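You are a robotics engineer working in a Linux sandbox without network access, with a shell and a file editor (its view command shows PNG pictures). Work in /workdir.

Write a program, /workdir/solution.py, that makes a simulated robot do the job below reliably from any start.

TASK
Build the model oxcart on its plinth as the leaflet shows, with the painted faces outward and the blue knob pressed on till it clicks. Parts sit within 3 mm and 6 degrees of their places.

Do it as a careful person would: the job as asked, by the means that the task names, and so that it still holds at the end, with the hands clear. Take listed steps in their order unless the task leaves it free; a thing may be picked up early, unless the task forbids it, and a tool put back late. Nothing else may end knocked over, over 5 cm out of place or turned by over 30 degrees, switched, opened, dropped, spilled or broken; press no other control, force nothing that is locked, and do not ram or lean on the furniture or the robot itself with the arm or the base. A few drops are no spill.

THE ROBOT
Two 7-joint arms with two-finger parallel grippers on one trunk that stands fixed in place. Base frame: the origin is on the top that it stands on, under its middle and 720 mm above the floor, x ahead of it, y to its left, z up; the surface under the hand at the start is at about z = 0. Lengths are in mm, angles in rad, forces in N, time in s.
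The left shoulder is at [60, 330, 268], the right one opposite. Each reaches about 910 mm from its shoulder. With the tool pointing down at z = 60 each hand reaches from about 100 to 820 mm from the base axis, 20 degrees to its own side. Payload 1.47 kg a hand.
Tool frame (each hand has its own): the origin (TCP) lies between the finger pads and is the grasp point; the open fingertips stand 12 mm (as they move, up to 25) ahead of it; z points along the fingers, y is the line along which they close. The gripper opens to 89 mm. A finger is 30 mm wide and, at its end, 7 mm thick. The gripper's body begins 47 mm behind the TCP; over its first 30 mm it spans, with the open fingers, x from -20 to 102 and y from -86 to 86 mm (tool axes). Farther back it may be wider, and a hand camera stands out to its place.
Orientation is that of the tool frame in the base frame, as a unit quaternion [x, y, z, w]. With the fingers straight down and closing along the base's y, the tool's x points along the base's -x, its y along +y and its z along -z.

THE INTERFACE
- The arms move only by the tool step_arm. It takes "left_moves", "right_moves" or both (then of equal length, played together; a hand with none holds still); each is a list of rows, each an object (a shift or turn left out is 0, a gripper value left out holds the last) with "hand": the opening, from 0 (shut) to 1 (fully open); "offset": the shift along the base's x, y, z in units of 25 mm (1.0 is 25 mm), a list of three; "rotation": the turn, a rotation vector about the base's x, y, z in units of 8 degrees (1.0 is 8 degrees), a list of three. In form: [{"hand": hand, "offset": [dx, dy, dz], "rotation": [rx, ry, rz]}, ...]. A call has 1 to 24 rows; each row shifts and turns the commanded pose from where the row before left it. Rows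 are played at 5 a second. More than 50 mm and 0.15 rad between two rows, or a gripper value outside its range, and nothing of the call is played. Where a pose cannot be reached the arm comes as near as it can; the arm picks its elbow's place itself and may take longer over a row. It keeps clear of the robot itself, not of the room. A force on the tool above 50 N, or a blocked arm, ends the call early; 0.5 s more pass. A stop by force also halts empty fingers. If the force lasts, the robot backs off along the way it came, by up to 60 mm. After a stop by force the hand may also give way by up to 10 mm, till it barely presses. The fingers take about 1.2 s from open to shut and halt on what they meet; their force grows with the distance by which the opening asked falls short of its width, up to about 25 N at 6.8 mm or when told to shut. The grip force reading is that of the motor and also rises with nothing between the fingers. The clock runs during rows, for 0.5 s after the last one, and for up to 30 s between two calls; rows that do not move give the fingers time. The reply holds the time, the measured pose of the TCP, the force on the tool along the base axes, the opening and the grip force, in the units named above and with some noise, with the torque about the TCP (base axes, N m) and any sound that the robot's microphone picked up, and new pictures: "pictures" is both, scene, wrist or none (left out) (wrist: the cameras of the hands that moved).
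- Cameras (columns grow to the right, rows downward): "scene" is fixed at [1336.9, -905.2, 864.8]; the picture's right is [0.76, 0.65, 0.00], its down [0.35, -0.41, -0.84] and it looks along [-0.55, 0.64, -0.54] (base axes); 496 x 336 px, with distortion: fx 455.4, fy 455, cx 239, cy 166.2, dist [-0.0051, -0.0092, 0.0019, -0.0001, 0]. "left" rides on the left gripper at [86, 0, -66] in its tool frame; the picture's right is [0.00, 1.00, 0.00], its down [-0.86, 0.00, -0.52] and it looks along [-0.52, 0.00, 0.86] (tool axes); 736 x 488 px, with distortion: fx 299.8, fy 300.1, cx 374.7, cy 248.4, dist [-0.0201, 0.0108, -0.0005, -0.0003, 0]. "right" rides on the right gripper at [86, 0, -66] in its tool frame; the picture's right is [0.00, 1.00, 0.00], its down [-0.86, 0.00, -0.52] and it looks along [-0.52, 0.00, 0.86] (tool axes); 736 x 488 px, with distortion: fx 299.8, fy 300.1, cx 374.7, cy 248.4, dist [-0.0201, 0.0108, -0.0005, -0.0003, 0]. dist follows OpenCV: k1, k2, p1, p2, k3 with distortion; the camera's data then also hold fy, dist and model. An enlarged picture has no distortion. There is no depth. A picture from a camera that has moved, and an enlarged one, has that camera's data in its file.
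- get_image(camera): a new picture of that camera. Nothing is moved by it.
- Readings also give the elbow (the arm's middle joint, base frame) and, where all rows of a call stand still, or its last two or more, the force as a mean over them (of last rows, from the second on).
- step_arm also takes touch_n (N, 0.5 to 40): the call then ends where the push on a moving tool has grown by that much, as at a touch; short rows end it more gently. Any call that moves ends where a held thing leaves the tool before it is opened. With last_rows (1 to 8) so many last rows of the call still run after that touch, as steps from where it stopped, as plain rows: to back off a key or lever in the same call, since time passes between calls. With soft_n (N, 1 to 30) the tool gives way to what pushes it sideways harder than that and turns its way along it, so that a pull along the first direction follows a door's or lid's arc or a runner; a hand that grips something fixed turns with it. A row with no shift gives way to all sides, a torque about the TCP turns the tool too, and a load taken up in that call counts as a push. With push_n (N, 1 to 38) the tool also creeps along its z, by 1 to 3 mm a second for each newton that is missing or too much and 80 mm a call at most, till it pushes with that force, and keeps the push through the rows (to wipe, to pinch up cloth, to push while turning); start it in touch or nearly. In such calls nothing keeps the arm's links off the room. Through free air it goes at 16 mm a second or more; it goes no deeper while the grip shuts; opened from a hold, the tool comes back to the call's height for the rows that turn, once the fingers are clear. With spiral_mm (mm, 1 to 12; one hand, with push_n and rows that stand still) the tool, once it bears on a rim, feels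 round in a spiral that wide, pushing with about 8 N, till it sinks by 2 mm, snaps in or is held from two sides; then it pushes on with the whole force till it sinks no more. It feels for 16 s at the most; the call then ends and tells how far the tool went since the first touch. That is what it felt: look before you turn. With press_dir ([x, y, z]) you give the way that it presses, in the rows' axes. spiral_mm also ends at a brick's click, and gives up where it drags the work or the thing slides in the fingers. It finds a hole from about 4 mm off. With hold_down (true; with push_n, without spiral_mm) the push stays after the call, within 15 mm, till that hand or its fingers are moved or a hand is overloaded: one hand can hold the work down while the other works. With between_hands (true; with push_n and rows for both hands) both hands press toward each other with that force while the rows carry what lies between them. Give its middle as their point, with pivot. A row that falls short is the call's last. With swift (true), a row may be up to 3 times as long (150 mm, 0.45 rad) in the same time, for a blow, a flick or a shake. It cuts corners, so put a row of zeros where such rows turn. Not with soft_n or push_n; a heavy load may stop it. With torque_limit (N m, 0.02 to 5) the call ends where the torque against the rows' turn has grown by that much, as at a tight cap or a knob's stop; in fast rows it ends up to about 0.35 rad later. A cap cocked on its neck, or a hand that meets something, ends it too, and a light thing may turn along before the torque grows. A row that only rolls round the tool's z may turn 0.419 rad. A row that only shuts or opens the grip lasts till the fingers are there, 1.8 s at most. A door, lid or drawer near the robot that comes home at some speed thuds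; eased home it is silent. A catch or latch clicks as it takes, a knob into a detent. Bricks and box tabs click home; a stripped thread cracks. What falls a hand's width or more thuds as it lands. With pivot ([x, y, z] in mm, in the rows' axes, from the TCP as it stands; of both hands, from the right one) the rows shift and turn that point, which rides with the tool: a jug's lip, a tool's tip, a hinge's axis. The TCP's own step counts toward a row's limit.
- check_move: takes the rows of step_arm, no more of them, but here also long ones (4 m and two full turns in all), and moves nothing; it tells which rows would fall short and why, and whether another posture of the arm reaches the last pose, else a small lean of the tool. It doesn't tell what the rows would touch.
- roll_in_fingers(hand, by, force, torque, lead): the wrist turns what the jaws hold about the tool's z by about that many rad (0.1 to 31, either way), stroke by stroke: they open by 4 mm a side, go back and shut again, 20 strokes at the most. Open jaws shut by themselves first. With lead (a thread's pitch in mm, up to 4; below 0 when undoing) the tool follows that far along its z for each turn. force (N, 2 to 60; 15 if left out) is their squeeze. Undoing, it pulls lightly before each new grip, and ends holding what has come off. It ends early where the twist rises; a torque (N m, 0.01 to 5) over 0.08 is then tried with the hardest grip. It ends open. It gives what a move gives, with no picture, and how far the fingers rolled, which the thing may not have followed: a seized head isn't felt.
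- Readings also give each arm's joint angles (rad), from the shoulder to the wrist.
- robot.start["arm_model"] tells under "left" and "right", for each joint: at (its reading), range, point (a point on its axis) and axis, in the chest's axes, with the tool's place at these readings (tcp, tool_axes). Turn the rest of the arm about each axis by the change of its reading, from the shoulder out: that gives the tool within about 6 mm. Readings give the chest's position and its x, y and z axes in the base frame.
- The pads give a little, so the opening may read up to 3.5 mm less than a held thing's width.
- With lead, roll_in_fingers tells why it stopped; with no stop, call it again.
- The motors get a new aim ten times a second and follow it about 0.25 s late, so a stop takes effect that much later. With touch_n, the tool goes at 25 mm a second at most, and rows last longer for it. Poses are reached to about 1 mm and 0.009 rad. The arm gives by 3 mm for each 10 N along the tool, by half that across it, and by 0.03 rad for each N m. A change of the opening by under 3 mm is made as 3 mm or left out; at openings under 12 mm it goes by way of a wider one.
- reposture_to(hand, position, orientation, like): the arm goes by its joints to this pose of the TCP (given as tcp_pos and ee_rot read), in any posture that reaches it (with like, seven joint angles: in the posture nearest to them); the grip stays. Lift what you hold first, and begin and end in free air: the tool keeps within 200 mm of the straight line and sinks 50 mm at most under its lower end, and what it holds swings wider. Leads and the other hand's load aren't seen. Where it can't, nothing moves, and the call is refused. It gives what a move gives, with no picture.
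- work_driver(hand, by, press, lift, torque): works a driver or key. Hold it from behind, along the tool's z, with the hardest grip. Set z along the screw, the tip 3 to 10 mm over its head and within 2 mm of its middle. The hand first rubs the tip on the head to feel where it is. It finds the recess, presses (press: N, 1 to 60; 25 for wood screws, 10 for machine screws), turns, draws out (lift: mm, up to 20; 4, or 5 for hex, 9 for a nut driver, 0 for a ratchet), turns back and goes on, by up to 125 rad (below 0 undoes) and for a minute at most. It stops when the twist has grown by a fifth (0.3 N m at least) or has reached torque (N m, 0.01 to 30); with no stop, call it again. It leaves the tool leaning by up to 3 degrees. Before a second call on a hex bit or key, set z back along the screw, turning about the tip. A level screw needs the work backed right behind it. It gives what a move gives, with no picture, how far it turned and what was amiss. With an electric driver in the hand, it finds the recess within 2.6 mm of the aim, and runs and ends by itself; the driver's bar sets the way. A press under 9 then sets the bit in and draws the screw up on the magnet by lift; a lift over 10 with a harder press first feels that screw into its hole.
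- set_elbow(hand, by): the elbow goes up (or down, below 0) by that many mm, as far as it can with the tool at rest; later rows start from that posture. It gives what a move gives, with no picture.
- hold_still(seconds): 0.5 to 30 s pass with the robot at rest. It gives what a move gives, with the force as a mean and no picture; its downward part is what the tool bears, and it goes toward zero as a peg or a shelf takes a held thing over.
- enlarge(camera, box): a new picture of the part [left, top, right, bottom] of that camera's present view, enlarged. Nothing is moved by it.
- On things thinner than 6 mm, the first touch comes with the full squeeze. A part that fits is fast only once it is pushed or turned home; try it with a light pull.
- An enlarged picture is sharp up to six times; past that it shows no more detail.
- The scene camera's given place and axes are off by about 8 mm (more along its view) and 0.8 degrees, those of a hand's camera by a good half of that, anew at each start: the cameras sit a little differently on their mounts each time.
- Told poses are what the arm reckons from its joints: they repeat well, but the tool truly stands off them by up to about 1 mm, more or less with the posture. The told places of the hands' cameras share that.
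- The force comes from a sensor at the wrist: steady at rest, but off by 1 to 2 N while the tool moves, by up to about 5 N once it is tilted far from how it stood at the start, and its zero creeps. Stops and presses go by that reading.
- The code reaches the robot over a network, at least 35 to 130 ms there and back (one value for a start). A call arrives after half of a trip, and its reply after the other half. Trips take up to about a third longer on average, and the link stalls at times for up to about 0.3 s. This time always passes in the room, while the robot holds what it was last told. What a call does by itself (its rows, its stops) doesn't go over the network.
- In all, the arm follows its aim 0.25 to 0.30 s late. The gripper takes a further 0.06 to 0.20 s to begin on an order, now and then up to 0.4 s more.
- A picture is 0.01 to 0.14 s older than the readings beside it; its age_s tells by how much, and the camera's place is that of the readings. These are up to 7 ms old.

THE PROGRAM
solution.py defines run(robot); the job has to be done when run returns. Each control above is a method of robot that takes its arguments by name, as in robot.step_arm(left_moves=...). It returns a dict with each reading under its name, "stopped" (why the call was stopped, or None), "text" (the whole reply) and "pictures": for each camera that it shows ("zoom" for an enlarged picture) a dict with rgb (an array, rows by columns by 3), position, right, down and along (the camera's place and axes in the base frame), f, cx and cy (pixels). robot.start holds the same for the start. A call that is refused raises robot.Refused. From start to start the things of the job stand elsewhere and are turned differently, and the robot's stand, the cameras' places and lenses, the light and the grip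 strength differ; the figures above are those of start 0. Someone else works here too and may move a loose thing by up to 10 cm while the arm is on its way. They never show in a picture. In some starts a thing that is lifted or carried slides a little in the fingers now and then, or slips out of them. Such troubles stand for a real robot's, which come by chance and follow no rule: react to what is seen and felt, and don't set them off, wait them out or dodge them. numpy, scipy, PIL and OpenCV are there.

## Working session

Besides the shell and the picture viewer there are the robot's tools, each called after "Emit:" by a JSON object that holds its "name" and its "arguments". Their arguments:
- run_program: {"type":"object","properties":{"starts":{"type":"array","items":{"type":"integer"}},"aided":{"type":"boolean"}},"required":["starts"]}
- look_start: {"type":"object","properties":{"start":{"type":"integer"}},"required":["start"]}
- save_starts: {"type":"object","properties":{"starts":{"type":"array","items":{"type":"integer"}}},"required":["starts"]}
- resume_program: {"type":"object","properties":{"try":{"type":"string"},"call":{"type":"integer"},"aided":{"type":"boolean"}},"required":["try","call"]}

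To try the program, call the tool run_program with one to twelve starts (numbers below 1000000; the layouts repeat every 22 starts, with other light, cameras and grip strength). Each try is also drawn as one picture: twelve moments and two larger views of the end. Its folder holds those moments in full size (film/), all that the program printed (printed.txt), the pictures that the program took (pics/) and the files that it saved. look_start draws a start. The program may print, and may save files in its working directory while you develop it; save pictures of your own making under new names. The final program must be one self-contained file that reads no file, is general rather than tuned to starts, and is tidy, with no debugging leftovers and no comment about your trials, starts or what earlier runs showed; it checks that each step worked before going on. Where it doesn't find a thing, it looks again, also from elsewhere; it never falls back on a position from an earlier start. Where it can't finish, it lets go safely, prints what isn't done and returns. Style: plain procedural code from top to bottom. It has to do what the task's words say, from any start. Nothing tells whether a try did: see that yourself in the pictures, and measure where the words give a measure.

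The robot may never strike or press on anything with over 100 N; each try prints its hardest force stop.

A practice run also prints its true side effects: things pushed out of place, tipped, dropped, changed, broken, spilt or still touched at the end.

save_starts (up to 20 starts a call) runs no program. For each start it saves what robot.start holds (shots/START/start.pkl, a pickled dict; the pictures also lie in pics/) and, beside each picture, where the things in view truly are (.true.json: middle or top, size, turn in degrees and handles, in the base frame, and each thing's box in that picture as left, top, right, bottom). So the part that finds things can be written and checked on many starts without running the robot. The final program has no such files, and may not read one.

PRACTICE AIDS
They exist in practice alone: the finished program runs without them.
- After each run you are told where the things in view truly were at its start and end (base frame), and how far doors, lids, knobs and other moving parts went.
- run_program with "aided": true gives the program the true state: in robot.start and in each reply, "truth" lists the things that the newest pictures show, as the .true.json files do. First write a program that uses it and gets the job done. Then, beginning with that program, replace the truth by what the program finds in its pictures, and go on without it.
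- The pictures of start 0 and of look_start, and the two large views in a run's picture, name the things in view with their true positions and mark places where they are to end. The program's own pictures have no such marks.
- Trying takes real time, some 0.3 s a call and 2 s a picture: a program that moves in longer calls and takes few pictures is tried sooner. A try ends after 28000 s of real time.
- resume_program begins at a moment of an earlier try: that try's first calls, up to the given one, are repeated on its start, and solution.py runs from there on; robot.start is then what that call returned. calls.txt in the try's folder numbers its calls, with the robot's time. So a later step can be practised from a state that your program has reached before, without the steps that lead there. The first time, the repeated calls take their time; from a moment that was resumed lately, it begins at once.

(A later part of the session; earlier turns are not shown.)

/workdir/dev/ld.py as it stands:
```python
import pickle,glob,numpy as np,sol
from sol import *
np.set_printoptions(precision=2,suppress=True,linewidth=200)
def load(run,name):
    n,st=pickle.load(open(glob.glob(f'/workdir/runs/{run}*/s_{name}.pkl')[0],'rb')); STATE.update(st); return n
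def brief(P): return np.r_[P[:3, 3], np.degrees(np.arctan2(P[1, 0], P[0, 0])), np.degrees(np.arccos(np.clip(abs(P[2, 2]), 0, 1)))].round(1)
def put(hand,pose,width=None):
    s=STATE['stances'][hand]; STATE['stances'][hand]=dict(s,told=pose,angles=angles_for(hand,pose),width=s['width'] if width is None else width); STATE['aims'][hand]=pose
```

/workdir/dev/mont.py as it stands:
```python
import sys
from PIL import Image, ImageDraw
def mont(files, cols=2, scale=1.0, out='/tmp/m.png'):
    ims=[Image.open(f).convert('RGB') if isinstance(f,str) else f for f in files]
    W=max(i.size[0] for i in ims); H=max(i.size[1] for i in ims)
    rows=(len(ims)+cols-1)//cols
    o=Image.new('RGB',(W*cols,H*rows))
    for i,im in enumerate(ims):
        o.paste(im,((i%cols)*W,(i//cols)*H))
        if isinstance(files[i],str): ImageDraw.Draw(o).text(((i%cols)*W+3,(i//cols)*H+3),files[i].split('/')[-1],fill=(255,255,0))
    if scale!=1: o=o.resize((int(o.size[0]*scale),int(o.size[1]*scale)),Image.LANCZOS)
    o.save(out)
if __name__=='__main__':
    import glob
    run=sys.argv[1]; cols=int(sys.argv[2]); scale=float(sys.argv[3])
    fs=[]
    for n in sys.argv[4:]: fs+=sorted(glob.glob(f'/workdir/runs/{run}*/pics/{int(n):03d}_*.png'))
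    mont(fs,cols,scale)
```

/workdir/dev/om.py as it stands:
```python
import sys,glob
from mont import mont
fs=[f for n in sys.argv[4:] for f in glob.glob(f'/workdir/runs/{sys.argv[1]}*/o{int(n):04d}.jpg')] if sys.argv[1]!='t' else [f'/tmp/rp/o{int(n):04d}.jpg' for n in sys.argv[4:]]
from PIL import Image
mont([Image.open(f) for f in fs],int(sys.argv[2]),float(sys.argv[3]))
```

```bash
cd /workdir; grep -v -E '^   [0-9]+ (hold|repo)' runs/021_start1/log.txt | cut -c1-330 | head -50
```

```text
== yoke call 691 cpu 1
 take yoke  left [652.2 184.4   7.4 177.3   1.3] tool [650.  152.5  39.4 -92.7   1.3] cost 1.56 open 33.4 cpu 4
   694 step3 touch_n=12 l[649.2 152.7  94.4 -92.6   1.2] w59.8 F[ 0.4 -0.5 -0.1] 
  fit [696] yoke[ 0.9  0.5  0.3 -0.1 -2.7  0. ][  0.98   0.95 173.  ]
   697 step1 l[649.3 152.6  94.5 -92.6   1.3] w32.9 F[ 0.4 -0.5 -0.1] 
   699 step3 touch_n=12 l[651.5 151.9  70.  -92.6   1.3] w32.9 F[ 0.  -0.5 -0.2] 
   700 step10 touch_n=6 l[650.9 152.   39.9 -92.6   1.3] w32.9 F[-0.5 -0.4 -0.3] 
   701 step1 l[650.8 152.2  39.7 -92.6   1.3] w16.1 F[-0.4 -0.4 -0.2] 
   703 step7 touch_n=12 l[650.7 152.2  79.7 -92.6   1.3] w16.1 F[-0.2 -0.5 -0.9] 
   704 step4 l[649.7 152.5 180.9 -92.5   1.5] w16.1 F[ 0.3 -0.4 -1.3] 
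   706 step1 touch_n=12 l[616.5 -42.3 154.5  91.3   0.4] w16.1 F[-0.1 -0.4 -0.3] 
  fit [709, 711] plinth[-0.4  0.1 -0.   0.1  0.   0.1][  0.89   0.62 187.  ] yoke[-0.1  0.2  0.7 -0.2 -0.1  0.1][  0.93   0.86 348.  ]
   712 step3 touch_n=12 l[616.8 -42.5 135.9  91.4   0.7] w16.1 F[-0.2 -0.2 -0.1] 
  fit [714, 716] plinth[ 0.2 -0.2  0.  -0.   0.  -0.1][  0.91   0.63 178.  ] yoke[-0.  -0.   0.1 -0.   0.1  0. ][  0.94   0.89 348.  ]
   717 step1 touch_n=12 l[616.3 -42.5 134.9  91.3   0.7] w16.1 F[ 0.2 -0.3 -0.3] 
  before [  0.4  -0.2 -28.5   0.2   0.4   0.1]
   718 step20 touch_n=4 l[616.4 -42.8 130.3  91.1   0.5] w16.1 F[-0.4  0.   0. ] TOUCH
  after [  0.1  -0.1 -24.    0.2   0.1   0.3] left 24.0
   720 step1 push_n=8 spiral_mm=3 l[615.6 -42.2 106.5  90.1   0.4] w16.1 F[-0.8  0.6  2.9] stopped in row 1 (left hand): it sank and bears again, or is held from two sides; the commanded pose is now the measured one
SPIRAL stopped in row 1 (left hand): it sank and bears again, or is held from two sides; the commanded pose is now the measured one 05] | right_width: 88.9 | right_gripper_force: 0.1 | right_joint angles: [0.04, 0.316, 0.03, 1.682, 0.654, 1.183, 1.368] | right_elbow: [201.3, -323.0, 530.2] | left joints allow a turn about the to
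  after spiral [ 0.6 -0.6 -0.  -0.3 -0.8  1.3]
   722 step1 l[615.7 -42.3 106.4  90.1   0.6] w33.2 F[ 0.2 -0.3 -0.1] 
   724 step6 touch_n=12 l[616.1 -41.3 161.9  90.1   0.6] w33.2 F[ 0.1 -0.2 -0.3] 
   725 step1 l[616.1 -41.3 161.7  90.1   0.6] w59.8 F[ 0.1 -0.2 -0.4] 
  fit [728, 730] plinth[-0.5  0.5 -0.  -0.1 -0.2  0. ][  0.82   0.62 168.  ] yoke[ 0.   0.4  0.1  0.6  0.3 -0.2][  0.99   0.9  330.  ]
 confirm yoke [ 0.03 -0.43  0.5  -0.08  0.1  -1.53]
== knob call 730 cpu 8
 take knob  right [666.1 -67.2  -0.1 164.6   1.1] tool [665.6 -67.6  29.9 164.6   1.1] cost 1.14 open 36.2 cpu 10
   732 step1 r[ 618.1 -169.5  247.   -89.7   35. ] w59.5 F[-0.8 -0.4 -0.6] 
   735 step3 touch_n=12 r[664.8 -67.8  85.1 164.7   1.1] w59.5 F[-1.  -0.3 -0.6] 
  fit [737] knob[-0.3  3.3  0.1  0.8 -0.8 -0. ][0. 0. 0.]
 TROUBLE 737 the knob is not where it was
   739 step6 touch_n=12 r[664.6 -67.8 145.3 164.7   1.1] w59.5 F[-0.9 -0.4 -0.6] 
   740 step1 r[664.6 -67.8 145.1 164.7   1.1] w88.9 F[-0.8 -0.5 -0.6] 
 search knob 3 0.63[ 666.  -67.    0. -171.    0.] 0.62[666. -67.   0.  98.   0.] 0.62[666. -68.   0.  70.   0.] cpu 12
 take knob  right [ 665.7  -67.4    0.5 -170.9    0.5] tool [665.8 -67.6  30.5 174.1   0.5] cost 1.33 open 36.2 cpu 14
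   751 step1 r[658.  -70.4 238.2  -0.1   5. ] w59.8 F[-0.6 -0.2 -0.4] 
   754 step3 touch_n=12 r[665.9 -67.6  85.1 173.9   0.3] w59.8 F[-0.5 -0.5 -0.7] 
  fit [756] knob[-0.6  0.6 -0.5  0.5  0.   0. ][0. 0. 0.]
 TROUBLE 756 the knob is not where it was
   758 step5 touch_n=12 r[665.3 -68.2 145.1 173.9   0.3] w59.5 F[-0.6 -0.5 -0.8] 
   759 step1 r[665.6 -68.2 145.8 173.9   0.3] w88.9 F[-0.6 -0.6 -0.4] 
 search knob 3 0.64[665. -68.   1. -33.   0.] 0.63[665. -68.   1. -33.   0.] 0.62[665. -68.   1. -54.   0.] cpu 15
 take knob  right [665.4 -67.5   0.7 -33.3   0.3] tool [665.5 -67.4  30.7 161.7   0.3] cost 1.39 open 36.2 cpu 16
   770 step1 r[657.8 -67.5 237.7  -0.    5. ] w59.8 F[-0.4 -0.7 -0. ] 
   773 step3 touch_n=12 r[665.8 -67.2  85.4 161.6   0.3] w59.8 F[-0.6 -0.7 -0.1] 
  fit [775] knob[-1.4 -1.6 -0.7  0.3 -0.   0. ][0. 0. 0.]
 TROUBLE 775 the knob is not where it was
   777 step5 touch_n=12 r[665.6 -66.9 145.8 161.6   0.3] w59.8 F[-0.3 -0.8 -0.3] 
   778 step1 r[665.6 -66.9 145.8 161.6   0.3] w88.9 F[-0.4 -0.8 -0.2] 
```

```bash
cd /workdir; grep -v -E '^   [0-9]+ (repo)' runs/021_start1/log.txt | awk '/^ take knob/{n++} {a[NR]=$0; if(/^ take knob/) last=NR} END{for(i=last;i<=NR;i++) print a[i]}' | cut -c1-200 | grep -v -E 'step1 [lr]\[' | head -100; cd dev; ls ../runs/021_start1/o*.jpg | tail -12 | tr '\n' ' '
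```

```text
 take knob  right [665.8 -67.3   0.2  78.2   0.2] tool [671.9 -70.4  30.3 -26.8   0.2] cost 2.08 open 36.2 cpu 30
   847 hold r[658.4 -66.7 238.1   0.    5.2] w59.8 F[ 0.2 -0.4 -0.3] 
   848 step6 touch_n=12 r[671.4 -70.4  84.7 -26.9   0.3] w59.8 F[ 0.2 -0.3 -0.3] 
   849 hold r[671.3 -70.4  85.  -26.9   0.3] w59.8 F[ 0.2 -0.5 -0.3] 
  fit [850] knob[-0.3  0.2 -0.3  0.1  0.4  0. ][ 0.91  0.92 32.  ]
   852 hold r[671.3 -70.4  85.  -26.9   0.3] w36.0 F[ 0.2 -0.4 -0.3] 
   853 step3 touch_n=12 r[671.8 -69.9  60.3 -26.9   0.7] w36.0 F[ 0.1 -0.7  0. ] 
   854 step11 touch_n=6 r[671.6 -70.3  30.8 -26.9   0.7] w36.0 F[ 0.  -0.6 -0.3] 
   856 hold r[671.6 -70.2  30.7 -26.9   0.7] w19.2 F[ 0.  -0.6 -0.3] 
   857 step7 touch_n=12 r[672.1 -70.8  70.3 -26.9   0.7] w19.2 F[ 0.2 -0.6 -0.3] 
   858 step4 r[672.  -71.  180.4 -26.9   0.8] w19.2 F[ 0.3 -0.7 -0.6] 
   860 step1 touch_n=12 r[609.8 -70.5 160.9 151.6   0. ] w19.2 F[ 0.3 -0.4 -0.2] 
   862 hold l[329.9 479.7 300.7 -90.2   0.1] w88.9 F[ 0.4 -0.2 -0.3] 
   864 hold l[615.7  80.6 294.   90.1  35. ] w88.9 F[ 0.8 -0.3 -0.1] 
   866 hold l[615.7  80.6 294.   90.1  35. ] w88.9 F[ 0.8 -0.3 -0.1] 
  fit [865, 867] plinth[-0.2 -0.4  0.  -0.  -0.  -0. ][  0.88   0.67 142.  ] knob[ 0.1  0.3  0.   0.1 -0.   0. ][ 0.88  0.84 38.  ]
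   868 step3 touch_n=12 r[610.2 -69.7 142.3 151.6   0. ] w19.2 F[ 0.3 -0.5 -0.2] 
   869 hold r[610.2 -69.7 142.4 151.6   0. ] w19.2 F[ 0.2 -0.5 -0.3] 
   871 hold r[610.2 -69.7 142.4 151.6   0. ] w19.2 F[ 0.2 -0.5 -0.3] 
  fit [870, 872] plinth[ 0.2  0.2  0.  -0.  -0.  -0. ][  0.86   0.66 141.  ] knob[ 0.  -0.1 -0.2 -0.   0.  -0. ][ 0.88  0.82 38.  ]
   873 step1 touch_n=12 r[610.2 -69.9 140.7 151.6   0. ] w19.2 F[ 0.2 -0.6 -0.4] 
  before [  0.3   0.4 -14.3   0.   -0.2  -0. ]
   874 step11 touch_n=4 r[610.4 -70.2 136.1 151.6   0.1] w19.2 F[-0.1 -1.   0.4] TOUCH
   875 hold r[610.6 -70.  136.2 151.6   0. ] w19.2 F[ 0.1 -1.  -0.1] 
  after [-0.1  0.5 -9.8  0.  -0.2 -0. ] left 9.8
   876 step1 push_n=8 spiral_mm=3 r[610.7 -70.4 127.9 151.6   0.3] w19.2 F[-1.4 -1.6  5. ] stopped in row 1 (right hand): it sank and bears again, or is held from two sides; the commanded pose is now 
SPIRAL stopped in row 1 (right hand): it sank and bears again, or is held from two sides; the commanded pose is now the measured one ght_width: 19.2 | right_gripper_force: 28.0 | right_joint angles: [
   877 hold r[610.8 -70.4 127.9 151.6   0.3] w19.2 F[ 0.3 -0.8  0.5] 
  after spiral [-0.5  0.2 -1.5 -0.1 -0.4 -0. ]
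   879 hold r[610.8 -70.4 127.8 151.6   0.3] w36.8 F[ 0.3 -0.8 -0.4] 
   880 step6 touch_n=12 r[610.2 -70.6 182.8 151.6   0.3] w36.8 F[ 0.2 -0.7 -0.3] 
   882 hold r[610.2 -70.6 182.6 151.6   0.3] w59.5 F[ 0.2 -0.7 -0.4] 
   883 hold r[610.2 -70.6 182.6 151.6   0.3] w59.5 F[ 0.2 -0.7 -0.4] 
   885 hold r[610.2 -70.6 182.6 151.6   0.3] w59.5 F[ 0.2 -0.7 -0.4] 
  fit [884, 886] plinth[ 0.1 -0.6 -0.   0.1  0.   0.2][  0.88   0.66 142.  ] knob[-0.2 -0.8  0.9 -0.   0.2  0.3][ 0.96  0.96 70.  ]
 confirm knob [-0.13  0.14  2.42  0.11 -0.43  0.01]
   889 hold l[615.4  80.  294.   90.1  35. ] w0.0 F[ 0.5 -0.1 -0.2] 
   892 hold r[ 330.2 -479.9  299.8   89.8    0. ] w0.0 F[ 0.4 -0.8 -0.6] 
   894 step3 touch_n=12 l[ 495.   -70.8  195.6 -132.9   24.8] w0.0 F[0.3 0.6 0.7] 
   895 step15 touch_n=3 l[ 495.4  -70.8  186.2 -132.9   24.8] w0.0 F[0.7 0.1 1.1] TOUCH
   896 step5 l[ 495.5  -70.9  186.  -132.9   25.1] w0.0 F[-0.1  0.8  6.1] 
   897 step3 touch_n=12 r[617.1 -73.2 155.3   2.3   0.3] w0.0 F[ 0.2 -0.7 -0.5] 
   898 step15 touch_n=3 r[617.3 -73.3 145.1   2.2   0.3] w0.0 F[ 0.1 -0.7  0.2] TOUCH
   901 hold r[617.4 -73.3 145.    2.2   0.2] w0.0 F[ 0.4 -0.6  1.8] 
   903 hold r[617.2 -73.1 144.9   2.2   0.1] w0.0 F[ 0.6 -1.1  3.1] 
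   905 hold r[617.6 -73.  144.9   2.2   0.2] w0.0 F[-0.5 -1.1  4.6] 
   907 hold r[617.5 -73.  144.8   2.2   0.1] w0.0 F[-0.2 -1.1  6.8] 
   909 hold r[617.6 -72.9 144.7   2.2   0.2] w0.0 F[-0.7 -1.3  8.1] 
   911 hold r[617.8 -72.8 144.7   2.2   0.2] w0.0 F[-1.2 -1.5  9.5] 
   913 hold r[617.9 -72.5 144.5   2.2   0.2] w0.0 F[-1.8 -1.7 10.8] 
   915 hold r[617.8 -72.7 143.4   2.3   0.3] w0.0 F[-1.4 -1.3 11. ] 
   917 hold r[618.  -72.4 143.4   2.3   0.2] w0.0 F[-2.8 -2.3 12.6] 
   919 hold r[618.  -72.3 143.3   2.3   0.3] w0.0 F[-2.3 -1.7 13.6] 
   921 hold r[618.2 -72.2 143.1   2.3   0.3] w0.0 F[-3.6 -2.2 16.3] 
   923 hold r[618.5 -71.9 143.2   2.3   0.4] w0.0 F[-4.4 -2.5 17.7] 
   925 hold r[618.7 -71.7 143.    2.3   0.4] w0.0 F[-5.3 -2.8 19.2] 
   927 hold r[618.7 -71.6 142.9   2.3   0.5] w0.0 F[-4.6 -2.  20.1] 
   929 hold r[618.9 -71.2 142.8   2.3   0.5] w0.0 F[-5.1 -2.2 21.5] 
   931 hold r[619.1 -71.  142.7   2.3   0.5] w0.0 F[-5.9 -2.6 22.9] 
   933 hold r[619.3 -70.7 142.6   2.3   0.6] w0.0 F[-6.7 -2.9 24.3] 
   935 hold r[619.1 -70.9 142.3   2.3   0.6] w0.0 F[-6.3 -2.4 25.4] 
   937 hold r[619.3 -70.8 142.2   2.4   0.7] w0.0 F[-6.6 -2.4 26.6] 
   939 hold r[619.6 -70.6 142.    2.4   0.7] w0.0 F[-7.3 -2.7 27.9] 
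   941 hold r[619.8 -70.  141.8   2.4   0.7] w0.0 F[-8.  -3.  29.2] 
   943 hold r[620.  -70.  141.6   2.4   0.9] w0.0 F[-7.5 -2.3 30.1] 
   945 hold r[620.1 -69.8 141.4   2.4   1. ] w0.0 F[-6.8 -2.7 31.2] 
   947 hold r[620.5 -69.7 141.3   2.4   1. ] w0.0 F[-7.4 -3.  32.6] 
   948 step5 r[616.3 -73.4 187.8   2.3   0.3] w0.0 F[ 0.2 -0.6 -0.6] 
   949 step4 l[ 495.2  -70.8  232.  -132.9   25.2] w0.0 F[0.5 0.5 0.5] 
   950 step1 touch_n=12 l[ 495.5  -71.5  229.  -133.    24.7] w0.0 F[0.2 0.5 0.6] 
 TROUBLE 950 there is no clear way for the left hand
   951 hold l[ 495.5  -71.5  229.1 -133.    24.7] w0.0 F[0.2 0.6 0.6] 
   953 step1 touch_n=12 l[ 495.5  -71.5  229.1 -132.9   24.7] w0.0 F[0.2 0.5 0.6] 
   955 step3 touch_n=12 l[ 495.2  -70.6  195.7 -133.    24.7] w0.0 F[0.6 0.5 0.4] 
   956 step15 touch_n=3 l[ 495.7  -71.   186.3 -133.    24.7] w0.0 F[0.4 0.4 1. ] TOUCH
   957 step5 l[ 495.8  -71.1  186.1 -133.    25. ] w0.0 F[0.  1.2 5.8] 
   958 step3 touch_n=12 r[616.6 -72.9 154.6  91.9   0.4] w0.0 F[ 0.2 -0.6 -0.4] 
   959 step15 touch_n=3 r[617.  -72.8 143.7  91.9   0.4] w0.0 F[-0.2 -0.7 -0.1] TOUCH
   962 hold r[616.9 -73.1 143.7  91.9   0.4] w0.0 F[-0.3 -0.4  1.9] 
   964 hold r[617.  -73.  143.6  91.9   0.4] w0.0 F[-1.2 -0.8  3.5] 
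   966 hold r[617.1 -72.9 143.6  91.9   0.4] w0.0 F[-1.9 -1.2  5. ] 
   968 hold r[617.4 -72.9 143.5  91.9   0.4] w0.0 F[-1.7 -0.5  7.1] 
   970 hold r[617.5 -72.9 143.5  91.9   0.5] w0.0 F[-2.8 -1.   8.8] 
   972 hold r[617.7 -72.8 143.5  91.9   0.5] w0.0 F[-3.7 -1.4 10.3] 
   974 hold r[617.9 -72.7 143.4  91.9   0.5] w0.0 F[-4.2 -1.6 11.7] 
   976 hold r[617.9 -72.4 143.4  91.9   0.6] w0.0 F[-3.6 -2.1 12.8] 
   978 hold r[618.2 -72.2 143.4  91.9   0.7] w0.0 F[-3.  -1.4 13.6] 
   980 hold r[618.3 -72.1 143.3  91.9   0.7] w0.0 F[-3.3 -1.6 14.9] 
   982 hold r[618.5 -71.9 143.1  91.9   0.7] w0.0 F[-4.6 -2.2 17.6] 
   984 hold r[618.7 -71.7 143.   91.9   0.7] w0.0 F[-5.5 -2.6 19. ] 
   986 hold r[618.9 -71.7 142.6  91.9   0.7] w0.0 F[-6.3 -3.  20.5] 
   988 hold r[618.9 -71.6 142.5  91.9   0.8] w0.0 F[-5.7 -2.2 21.5] 
   990 hold r[619.1 -71.5 142.4  91.9   0.8] w0.0 F[-6.2 -2.3 22.8] 
   992 hold r[619.3 -71.2 142.2  91.9   0.9] w0.0 F[-7.  -2.6 24.2] 
   994 hold r[619.6 -70.9 142.2  91.9   0.9] w0.0 F[-7.8 -2.9 25.6] 
   996 hold r[619.7 -70.8 142.1  92.1   0.9] w0.0 F[-7.4 -2.3 26.6] 
   998 hold r[619.9 -70.8 142.   92.1   1.1] w0.0 F[-8.1 -2.6 28. ] 
   1000 hold r[620.  -70.8 142.   92.1   1.1] w0.0 F[-8.9 -3.1 29.5] 
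   1002 hold r[620.1 -70.5 141.9  92.    1.2] w0.0 F[-8.3 -3.5 30.4] 
   1004 hold r[620.3 -70.3 141.7  92.    1.2] w0.0 F[-9.1 -3.9 31.8] 
../runs/021_start1/o0813.jpg ../runs/021_start1/o0832.jpg ../runs/021_start1/o0850.jpg ../runs/021_start1/o0865.jpg ../runs/021_start1/o0867.jpg ../runs/021_start1/o0870.jpg ../runs/021_start1/o0872.jpg ../runs/021_start1/o0884.jpg ../runs/021_start1/o0886.jpg ../runs/021_start1/o1019.jpg ../runs/021_start1/o1022.jpg ../runs/021_start1/o1025.jpg 
```

```bash
cd /workdir; grep -n -i -E 'heard|click' runs/021_start1/log.txt | cut -c1-200; tail -22 runs/021_start1/log.txt | cut -c1-200; cat > /tmp/a.py <<'E'
from ld import *
n0,st,reps,_=pickle.load(open('/workdir/runs/021_start1/replies.pkl','rb'))
for i,(c,r) in enumerate(reps):
    n=n0+i+1
    if 912<=n<=916 or n==876: print(n,c,r['text'][-330:].replace('\n',' | '), [k for k in r if 'left' not in k and 'right' not in k])
E
dev/py /tmp/a.py | cut -c1-480; cd dev; python om.py 021_start1 3 0.6 737 850 872 886 1019 1022
```

```text
231:   914 step1 r[617.8 -72.7 143.4   2.3   0.3] w0.0 F[-1.5 -1.3 11. ]  heard: snap
   1020 repo r[624.5 -78.3 224.5 -30.   15. ] w88.5 F[ 0.  -0.4 -0.2] 
   1021 hold r[624.4 -78.  224.1 -30.   15. ] w88.5 F[ 0.  -0.4 -0.6] 
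   1023 repo r[ 592.2 -114.9  214.  -120.4   35. ] w88.5 F[ 0.1 -0.6 -0.4] 
   1024 hold r[ 592.5 -114.5  214.  -120.2   34.8] w88.5 F[ 0.1 -0.6 -0.6] 
  fit [1019, 1022, 1025] plinth[ 1.4  1.3  0.  -0.1 -0.1  0.2][  0.92   0.68 270.  ] knob[-4.6  0.  -0.4 -0.1 -0.3  1. ][  0.97   0.94 102.  ]
plinth [ 8.   3.7  0.  -0.1 -0.1 -3.8]
chassis [ 0.   0.1  0.2  0.2 -0.1  0.8]
left wheel [-0.1 -0.1 -0.  -0.2  0.1  0.1]
right wheel [ 0.   0.4 -0.   0.2  0.2  0.3]
left pin [ 0.  -0.  -0.1  0.2  0.2 -0.1]
right pin [-0.   0.   0.1 -0.2 -0.1  0. ]
floor [ 0.1 -0.3  0.2  0.1  0.1 -0.6]
left side [-0.1 -0.1  0.1  0.4 -0.  -0.1]
right side [-0.2 -0.1  0.3 -0.1 -0.  -0.1]
front gate [-0.4 -0.   0.5  0.  -0.1 -0. ]
rear gate [0. 0. 0. 0. 0. 0.]
front sack [ 0.5  0.  -0.1 -0.   0.  -0.2]
rear sack [ 0.3  0.1 -0.1  0.   0.   0.1]
front bar [-0.4 -0.5  0.8 -0.   0.  -0.2]
rear bar [-0.1  0.1  0.2 -0.   0.  -0. ]
yoke [ 0.2  0.  -0.  -0.  -0.2 -1.2]
knob [-0.   0.   1.  -0.1  0.1  0. ]
876 step_arm turn about the tool's z of: [5.76, -1.047] | the right tool went since the first touch: [-0.4, -0.5, -8.2] | chest position: [-0.1, -0.1, 268.0] | chest axes: [[1.0, 0.0, 0.0], [0.0, 1.0, 0.0], [0.0, 0.0, 1.0]] | stopped in row 1 (right hand): it sank and bears again, or is held from two sides; the commanded pose is now the measured one ['stopped', 'text', 'clock', 'chest position', 'chest axes', 'pictures']
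912 step_arm .12, 0.0] | right_width: 0.0 | right_gripper_force: 21.7 | right_joint angles: [0.424, 0.562, 0.009, 1.511, -0.003, 1.066, 0.394] | right_elbow: [243.1, -247.1, 487.9] | right joints allow a turn about the tool's z of: [2.967, -3.84] | chest position: [-0.2, -0.1, 268.0] | chest axes: [[1.0, 0.0, 0.0002], [0.0, 1.0, 0.0], [-0.0002, 0.0, 1.0]] ['stopped', 'text', 'clock', 'chest position', 'chest axes', 'pictures']
913 hold_still ] | right_mean force: [-1.77, -1.7, 10.84] | right_torque: [0.03, 0.11, 0.01] | right_width: 0.0 | right_gripper_force: 22.2 | right_joint angles: [0.424, 0.562, 0.009, 1.511, -0.003, 1.066, 0.394] | right_elbow: [243.1, -247.1, 487.9] | chest position: [-0.2, -0.1, 268.0] | chest axes: [[1.0, 0.0, 0.0002], [0.0, 1.0, 0.0], [-0.0002, 0.0, 1.0]] ['stopped', 'text', 'clock', 'chest position', 'chest axes', 'pictures']
914 step_arm right_width: 0.0 | right_gripper_force: 22.2 | right_joint angles: [0.424, 0.56, 0.01, 1.517, -0.003, 1.061, 0.394] | right_elbow: [242.0, -247.0, 488.0] | right joints allow a turn about the tool's z of: [2.967, -3.84] | chest position: [-0.2, -0.1, 268.0] | chest axes: [[1.0, 0.0, 0.0002], [0.0, 1.0, 0.0], [-0.0002, 0.0, 1.0]] | heard: snap ['stopped', 'text', 'clock', 'chest position', 'chest axes', 'heard', 'pictures']
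915 hold_still .1] | right_mean force: [-1.43, -1.3, 11.04] | right_torque: [0.07, 0.13, 0.01] | right_width: 0.0 | right_gripper_force: 22.5 | right_joint angles: [0.424, 0.56, 0.01, 1.517, -0.003, 1.061, 0.394] | right_elbow: [242.0, -247.0, 488.0] | chest position: [-0.2, -0.1, 268.0] | chest axes: [[1.0, 0.0, 0.0002], [0.0, 1.0, 0.0], [-0.0002, 0.0, 1.0]] ['stopped', 'text', 'clock', 'chest position', 'chest axes', 'pictures']
916 step_arm 18, 0.01] | right_width: 0.0 | right_gripper_force: 22.6 | right_joint angles: [0.424, 0.564, 0.009, 1.513, -0.003, 1.063, 0.394] | right_elbow: [243.0, -246.7, 487.8] | right joints allow a turn about the tool's z of: [2.967, -3.84] | chest position: [-0.2, -0.1, 268.0] | chest axes: [[1.0, 0.0, 0.0003], [0.0, 1.0, 0.0], [-0.0003, 0.0, 1.0]] ['stopped', 'text', 'clock', 'chest position', 'chest axes', 'pictures']
```

View /tmp/m.png

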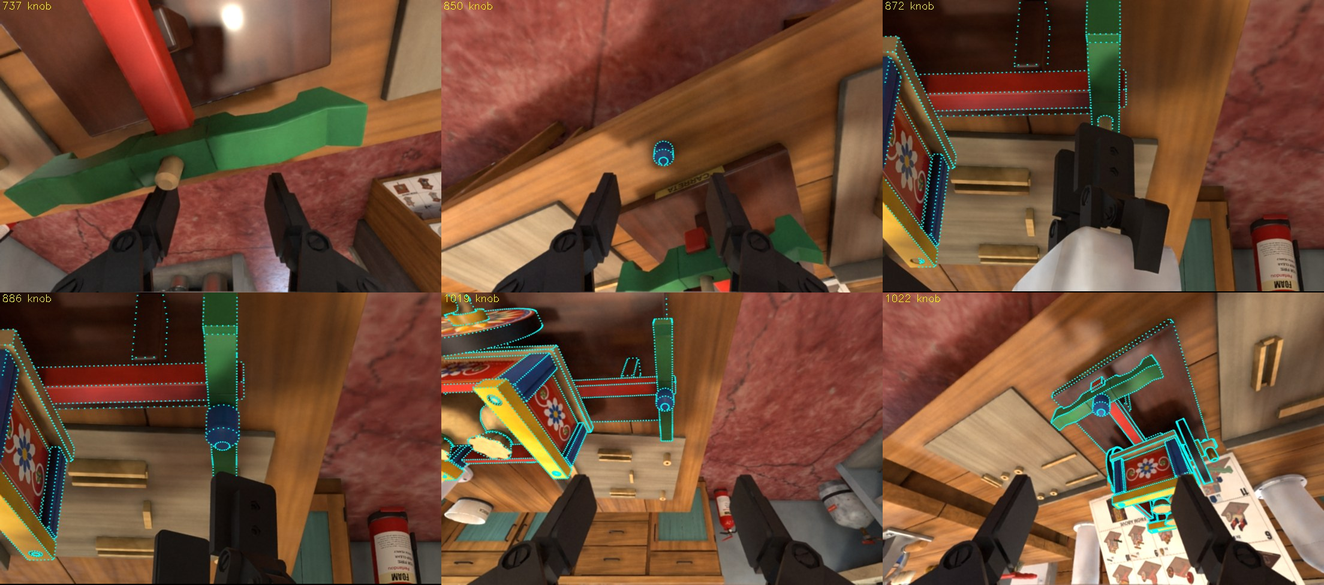

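```bash
cd /workdir; awk '/== front gate/{f=1} /== rear gate/{f=0} f' runs/020_start1/log.txt | grep -v -E '^   [0-9]+ (hold)' | cut -c1-200 | head -34; ls runs/020_start1 | grep -E '^o04[0-4]' | tr '\n' ' '
```

```text
== front gate call 394 cpu 137
 take gate  left [504.6 333.2   7.8  -0.    0.1] tool [504.6 333.1  68.5  -0.    0.1] cost 0.32 open 24.4 cpu 137
   395 repo r[ 330.2 -480.3  300.3   89.9    0.1] w88.9 F[-0.1 -0.4 -0.2] 
   396 repo l[504.1 333.5 170.7   0.    0.2] w59.8 F[ 0.1 -0.7 -0.5] 
   397 step2 touch_n=12 l[504.4 332.2 122.8  -0.2   0.3] w59.8 F[ 0.  -0.2 -0.3] 
  fit [399] body_tray[-0.5 -0.8 -0.2 -0.2  0.  -0. ][  0.95   0.73 424.  ] gate[-0.1 -0.3 -0.9  0.1  0.2  0.1][  0.81   0.83 114.  ]
   400 step1 l[504.5 332.2 123.4  -0.2   0.3] w24.1 F[-0.  -0.1 -0.3] 
   402 step3 touch_n=12 l[504.2 332.2  97.3   0.2   0.1] w24.1 F[-0.1 -0.6 -0.4] 
   403 step11 touch_n=6 l[504.6 332.5  67.5   0.2   0.1] w24.1 F[-0.1 -0.5 -0.4] 
   404 step1 l[504.6 332.6  67.5   0.2   0.1] w5.9 F[-0.1 -0.4 -0.5] 
   406 step7 touch_n=12 l[504.8 331.9 107.6   0.2   0.1] w5.9 F[-0.1  0.  -0.6] 
   407 step6 l[504.  331.9 261.1   0.2   0.1] w5.9 F[ 0.  -0.3 -0.4] 
   408 repo l[502.3 -76.4 261.2 -88.4   0.3] w5.9 F[-0.2 -0.6 -0.5] 
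   409 step1 touch_n=12 l[501.6 -77.7 232.3 -88.4   0.3] w5.9 F[ 0.3 -0.1 -0.7] 
   410 repo r[346.9 -78.8 350.6 180.   35.2] w88.9 F[ 0.1 -0.7 -0.2] 
  fit [412, 414] plinth[-0.5 -0.4  0.  -0.1  0.1 -0. ][  0.96   0.65 190.  ] gate[ 0.1 -0.3  1.4  0.1 -0.1 -0.1][  0.91   0.57 181.  ]
   415 step3 touch_n=12 l[502.2 -78.1 213.5 -88.4   0.3] w5.9 F[-0.1 -0.8  0.2] 
  fit [417, 419] plinth[ 0.1 -0.  -0.   0.  -0.  -0.1][  0.95   0.64 190.  ] gate[-0.2  0.1 -0.2 -0.1 -0.  -0. ][  0.9    0.56 182.  ]
   420 step1 touch_n=12 l[501.2 -78.1 213.4 -88.4   0.3] w5.9 F[ 0.1 -0.8 -0.4] 
  before [  0.1   0.6 -60.8  -0.1   0.1   0.1]
   421 step24 touch_n=4 l[501.8 -78.2 176.7 -88.4   0.3] w5.9 F[-0.1 -0.5 -1.1] 
   422 step17 touch_n=4 l[501.9 -78.2 152.6 -88.4   0.3] w5.9 F[-0.4  0.1  1.4] 
  after [ 0.4 -0.2 -0.   0.   0.2  0.1] left 0.0
   424 step1 l[502.  -78.1 151.4 -88.4   0.2] w24.1 F[-0.2 -0.5  0.4] 
   426 step6 touch_n=12 l[502.  -77.3 206.7 -88.4   0.2] w24.1 F[-0.1 -0.2 -0.6] 
   427 step1 l[502.1 -77.4 207.  -88.4   0.2] w59.8 F[-0.2 -0.3 -0.5] 
  fit [430, 432] plinth[ 0.3  0.  -0.  -0.   0.   0. ][  0.96   0.62 158.  ] gate[-0.4  3.3 -0.   3.7  0.1  0. ][  0.95   0.6  126.  ]
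 TROUBLE 432 the front gate does not sit in its place
 confirm front gate [0. 0. 0. 0. 0. 0.]
 take gate  right [504.8 -77.6  92.9 -88.5   3.5] tool [501.  -77.8 153.5  91.5   3.5] cost 0.01 open 24.4 cpu 140
   434 repo l[329.5 479.8 299.8 -89.8   0.2] w59.8 F[ 0.2 -0.1 -0.3] 
   435 step1 r[347.6 -79.  350.6 179.7  35. ] w59.8 F[-0.2 -0.7 -0.6] 
   437 repo r[498.5 -78.5 208.3  91.5   3.6] w59.8 F[-0.2 -0.6 -0.3] 
  fit [439] gate[ 1.1  0.1  0.3 -0.2 -0.   0. ][ 0.96  0.75 69.  ]
o0412.jpg o0414.jpg o0417.jpg o0419.jpg o0430.jpg o0432.jpg o0439.jpg 
```

```bash
cd /workdir/dev; python om.py 020_start1 2 0.9 417 419 430 432;  awk '/== front gate/{f=1} /== front sack/{f=0} f' ../runs/020_start1/log.txt | grep -E 'fit|confirm|after' | cut -c1-200 | tail -16
```

```text
  after [ 0.4 -0.2 -0.   0.   0.2  0.1] left 0.0
  fit [430, 432] plinth[ 0.3  0.  -0.  -0.   0.   0. ][  0.96   0.62 158.  ] gate[-0.4  3.3 -0.   3.7  0.1  0. ][  0.95   0.6  126.  ]
 confirm front gate [0. 0. 0. 0. 0. 0.]
  fit [439] gate[ 1.1  0.1  0.3 -0.2 -0.   0. ][ 0.96  0.75 69.  ]
  fit [457] gate[ 0.6  0.1 -1.4 -1.  -0.9 -0.1][  0.97   0.78 111.  ]
  fit [472, 474] plinth[ 0.5 -0.4 -0.  -0.   0.1  0. ][  0.97   0.72 191.  ] gate[-1.  -0.2  1.7 -0.1  0.9  0.1][  0.91   0.59 182.  ]
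  fit [477, 479] plinth[ 0.2 -0.1 -0.   0.  -0.   0. ][  0.97   0.7  191.  ] gate[ 0.1 -0.   0.2 -0.  -0.1 -0.1][  0.92   0.6  183.  ]
  after [-0.5  0.5 -0.  -0.1 -0.2  0.2] left 0.1
  fit [490, 492] plinth[ 0.1  0.1  0.   0.   0.  -0. ][  0.94   0.74 159.  ] gate[ 0.   0.6  0.   0.3 -0.1  0. ][  0.88   0.58 116.  ]
 confirm front gate [ 1.07 -0.89 -0.24 -0.19 -0.29 -0.24]
  fit [496] body_tray[ 0.7  0.4  0.2 -0.   0.   0.1][  0.94   0.75 392.  ] gate[ 0.3  0.5  0.1  0.1  0.  -0.2][  0.94   0.81 114.  ]
  fit [509, 511] plinth[ 0.5  0.2  0.  -0.1  0.1  0. ][ 0.96  0.61 90.  ] gate[-0.   0.1  1.4 -0.  -0.1  0.1][  0.96   0.61 167.  ]
  fit [514, 516] plinth[-0.1  0.   0.   0.   0.   0. ][ 0.94  0.63 77.  ] gate[ 0.1 -0.1  0.2 -0.1  0.  -0. ][  0.97   0.58 165.  ]
  after [-0.1 -0.2  0.9  0.3  0.1  0.1] left -0.9
  fit [527, 529] plinth[-0.1 -0.1 -0.  -0.  -0.  -0. ][ 0.95  0.62 77.  ] gate[ 0.4 -0.5  1.  -0.3 -0.2 -0.2][  0.81   0.58 119.  ]
 confirm rear gate [ 0.19  0.48  0.08  0.32 -0.14 -0.27]
```

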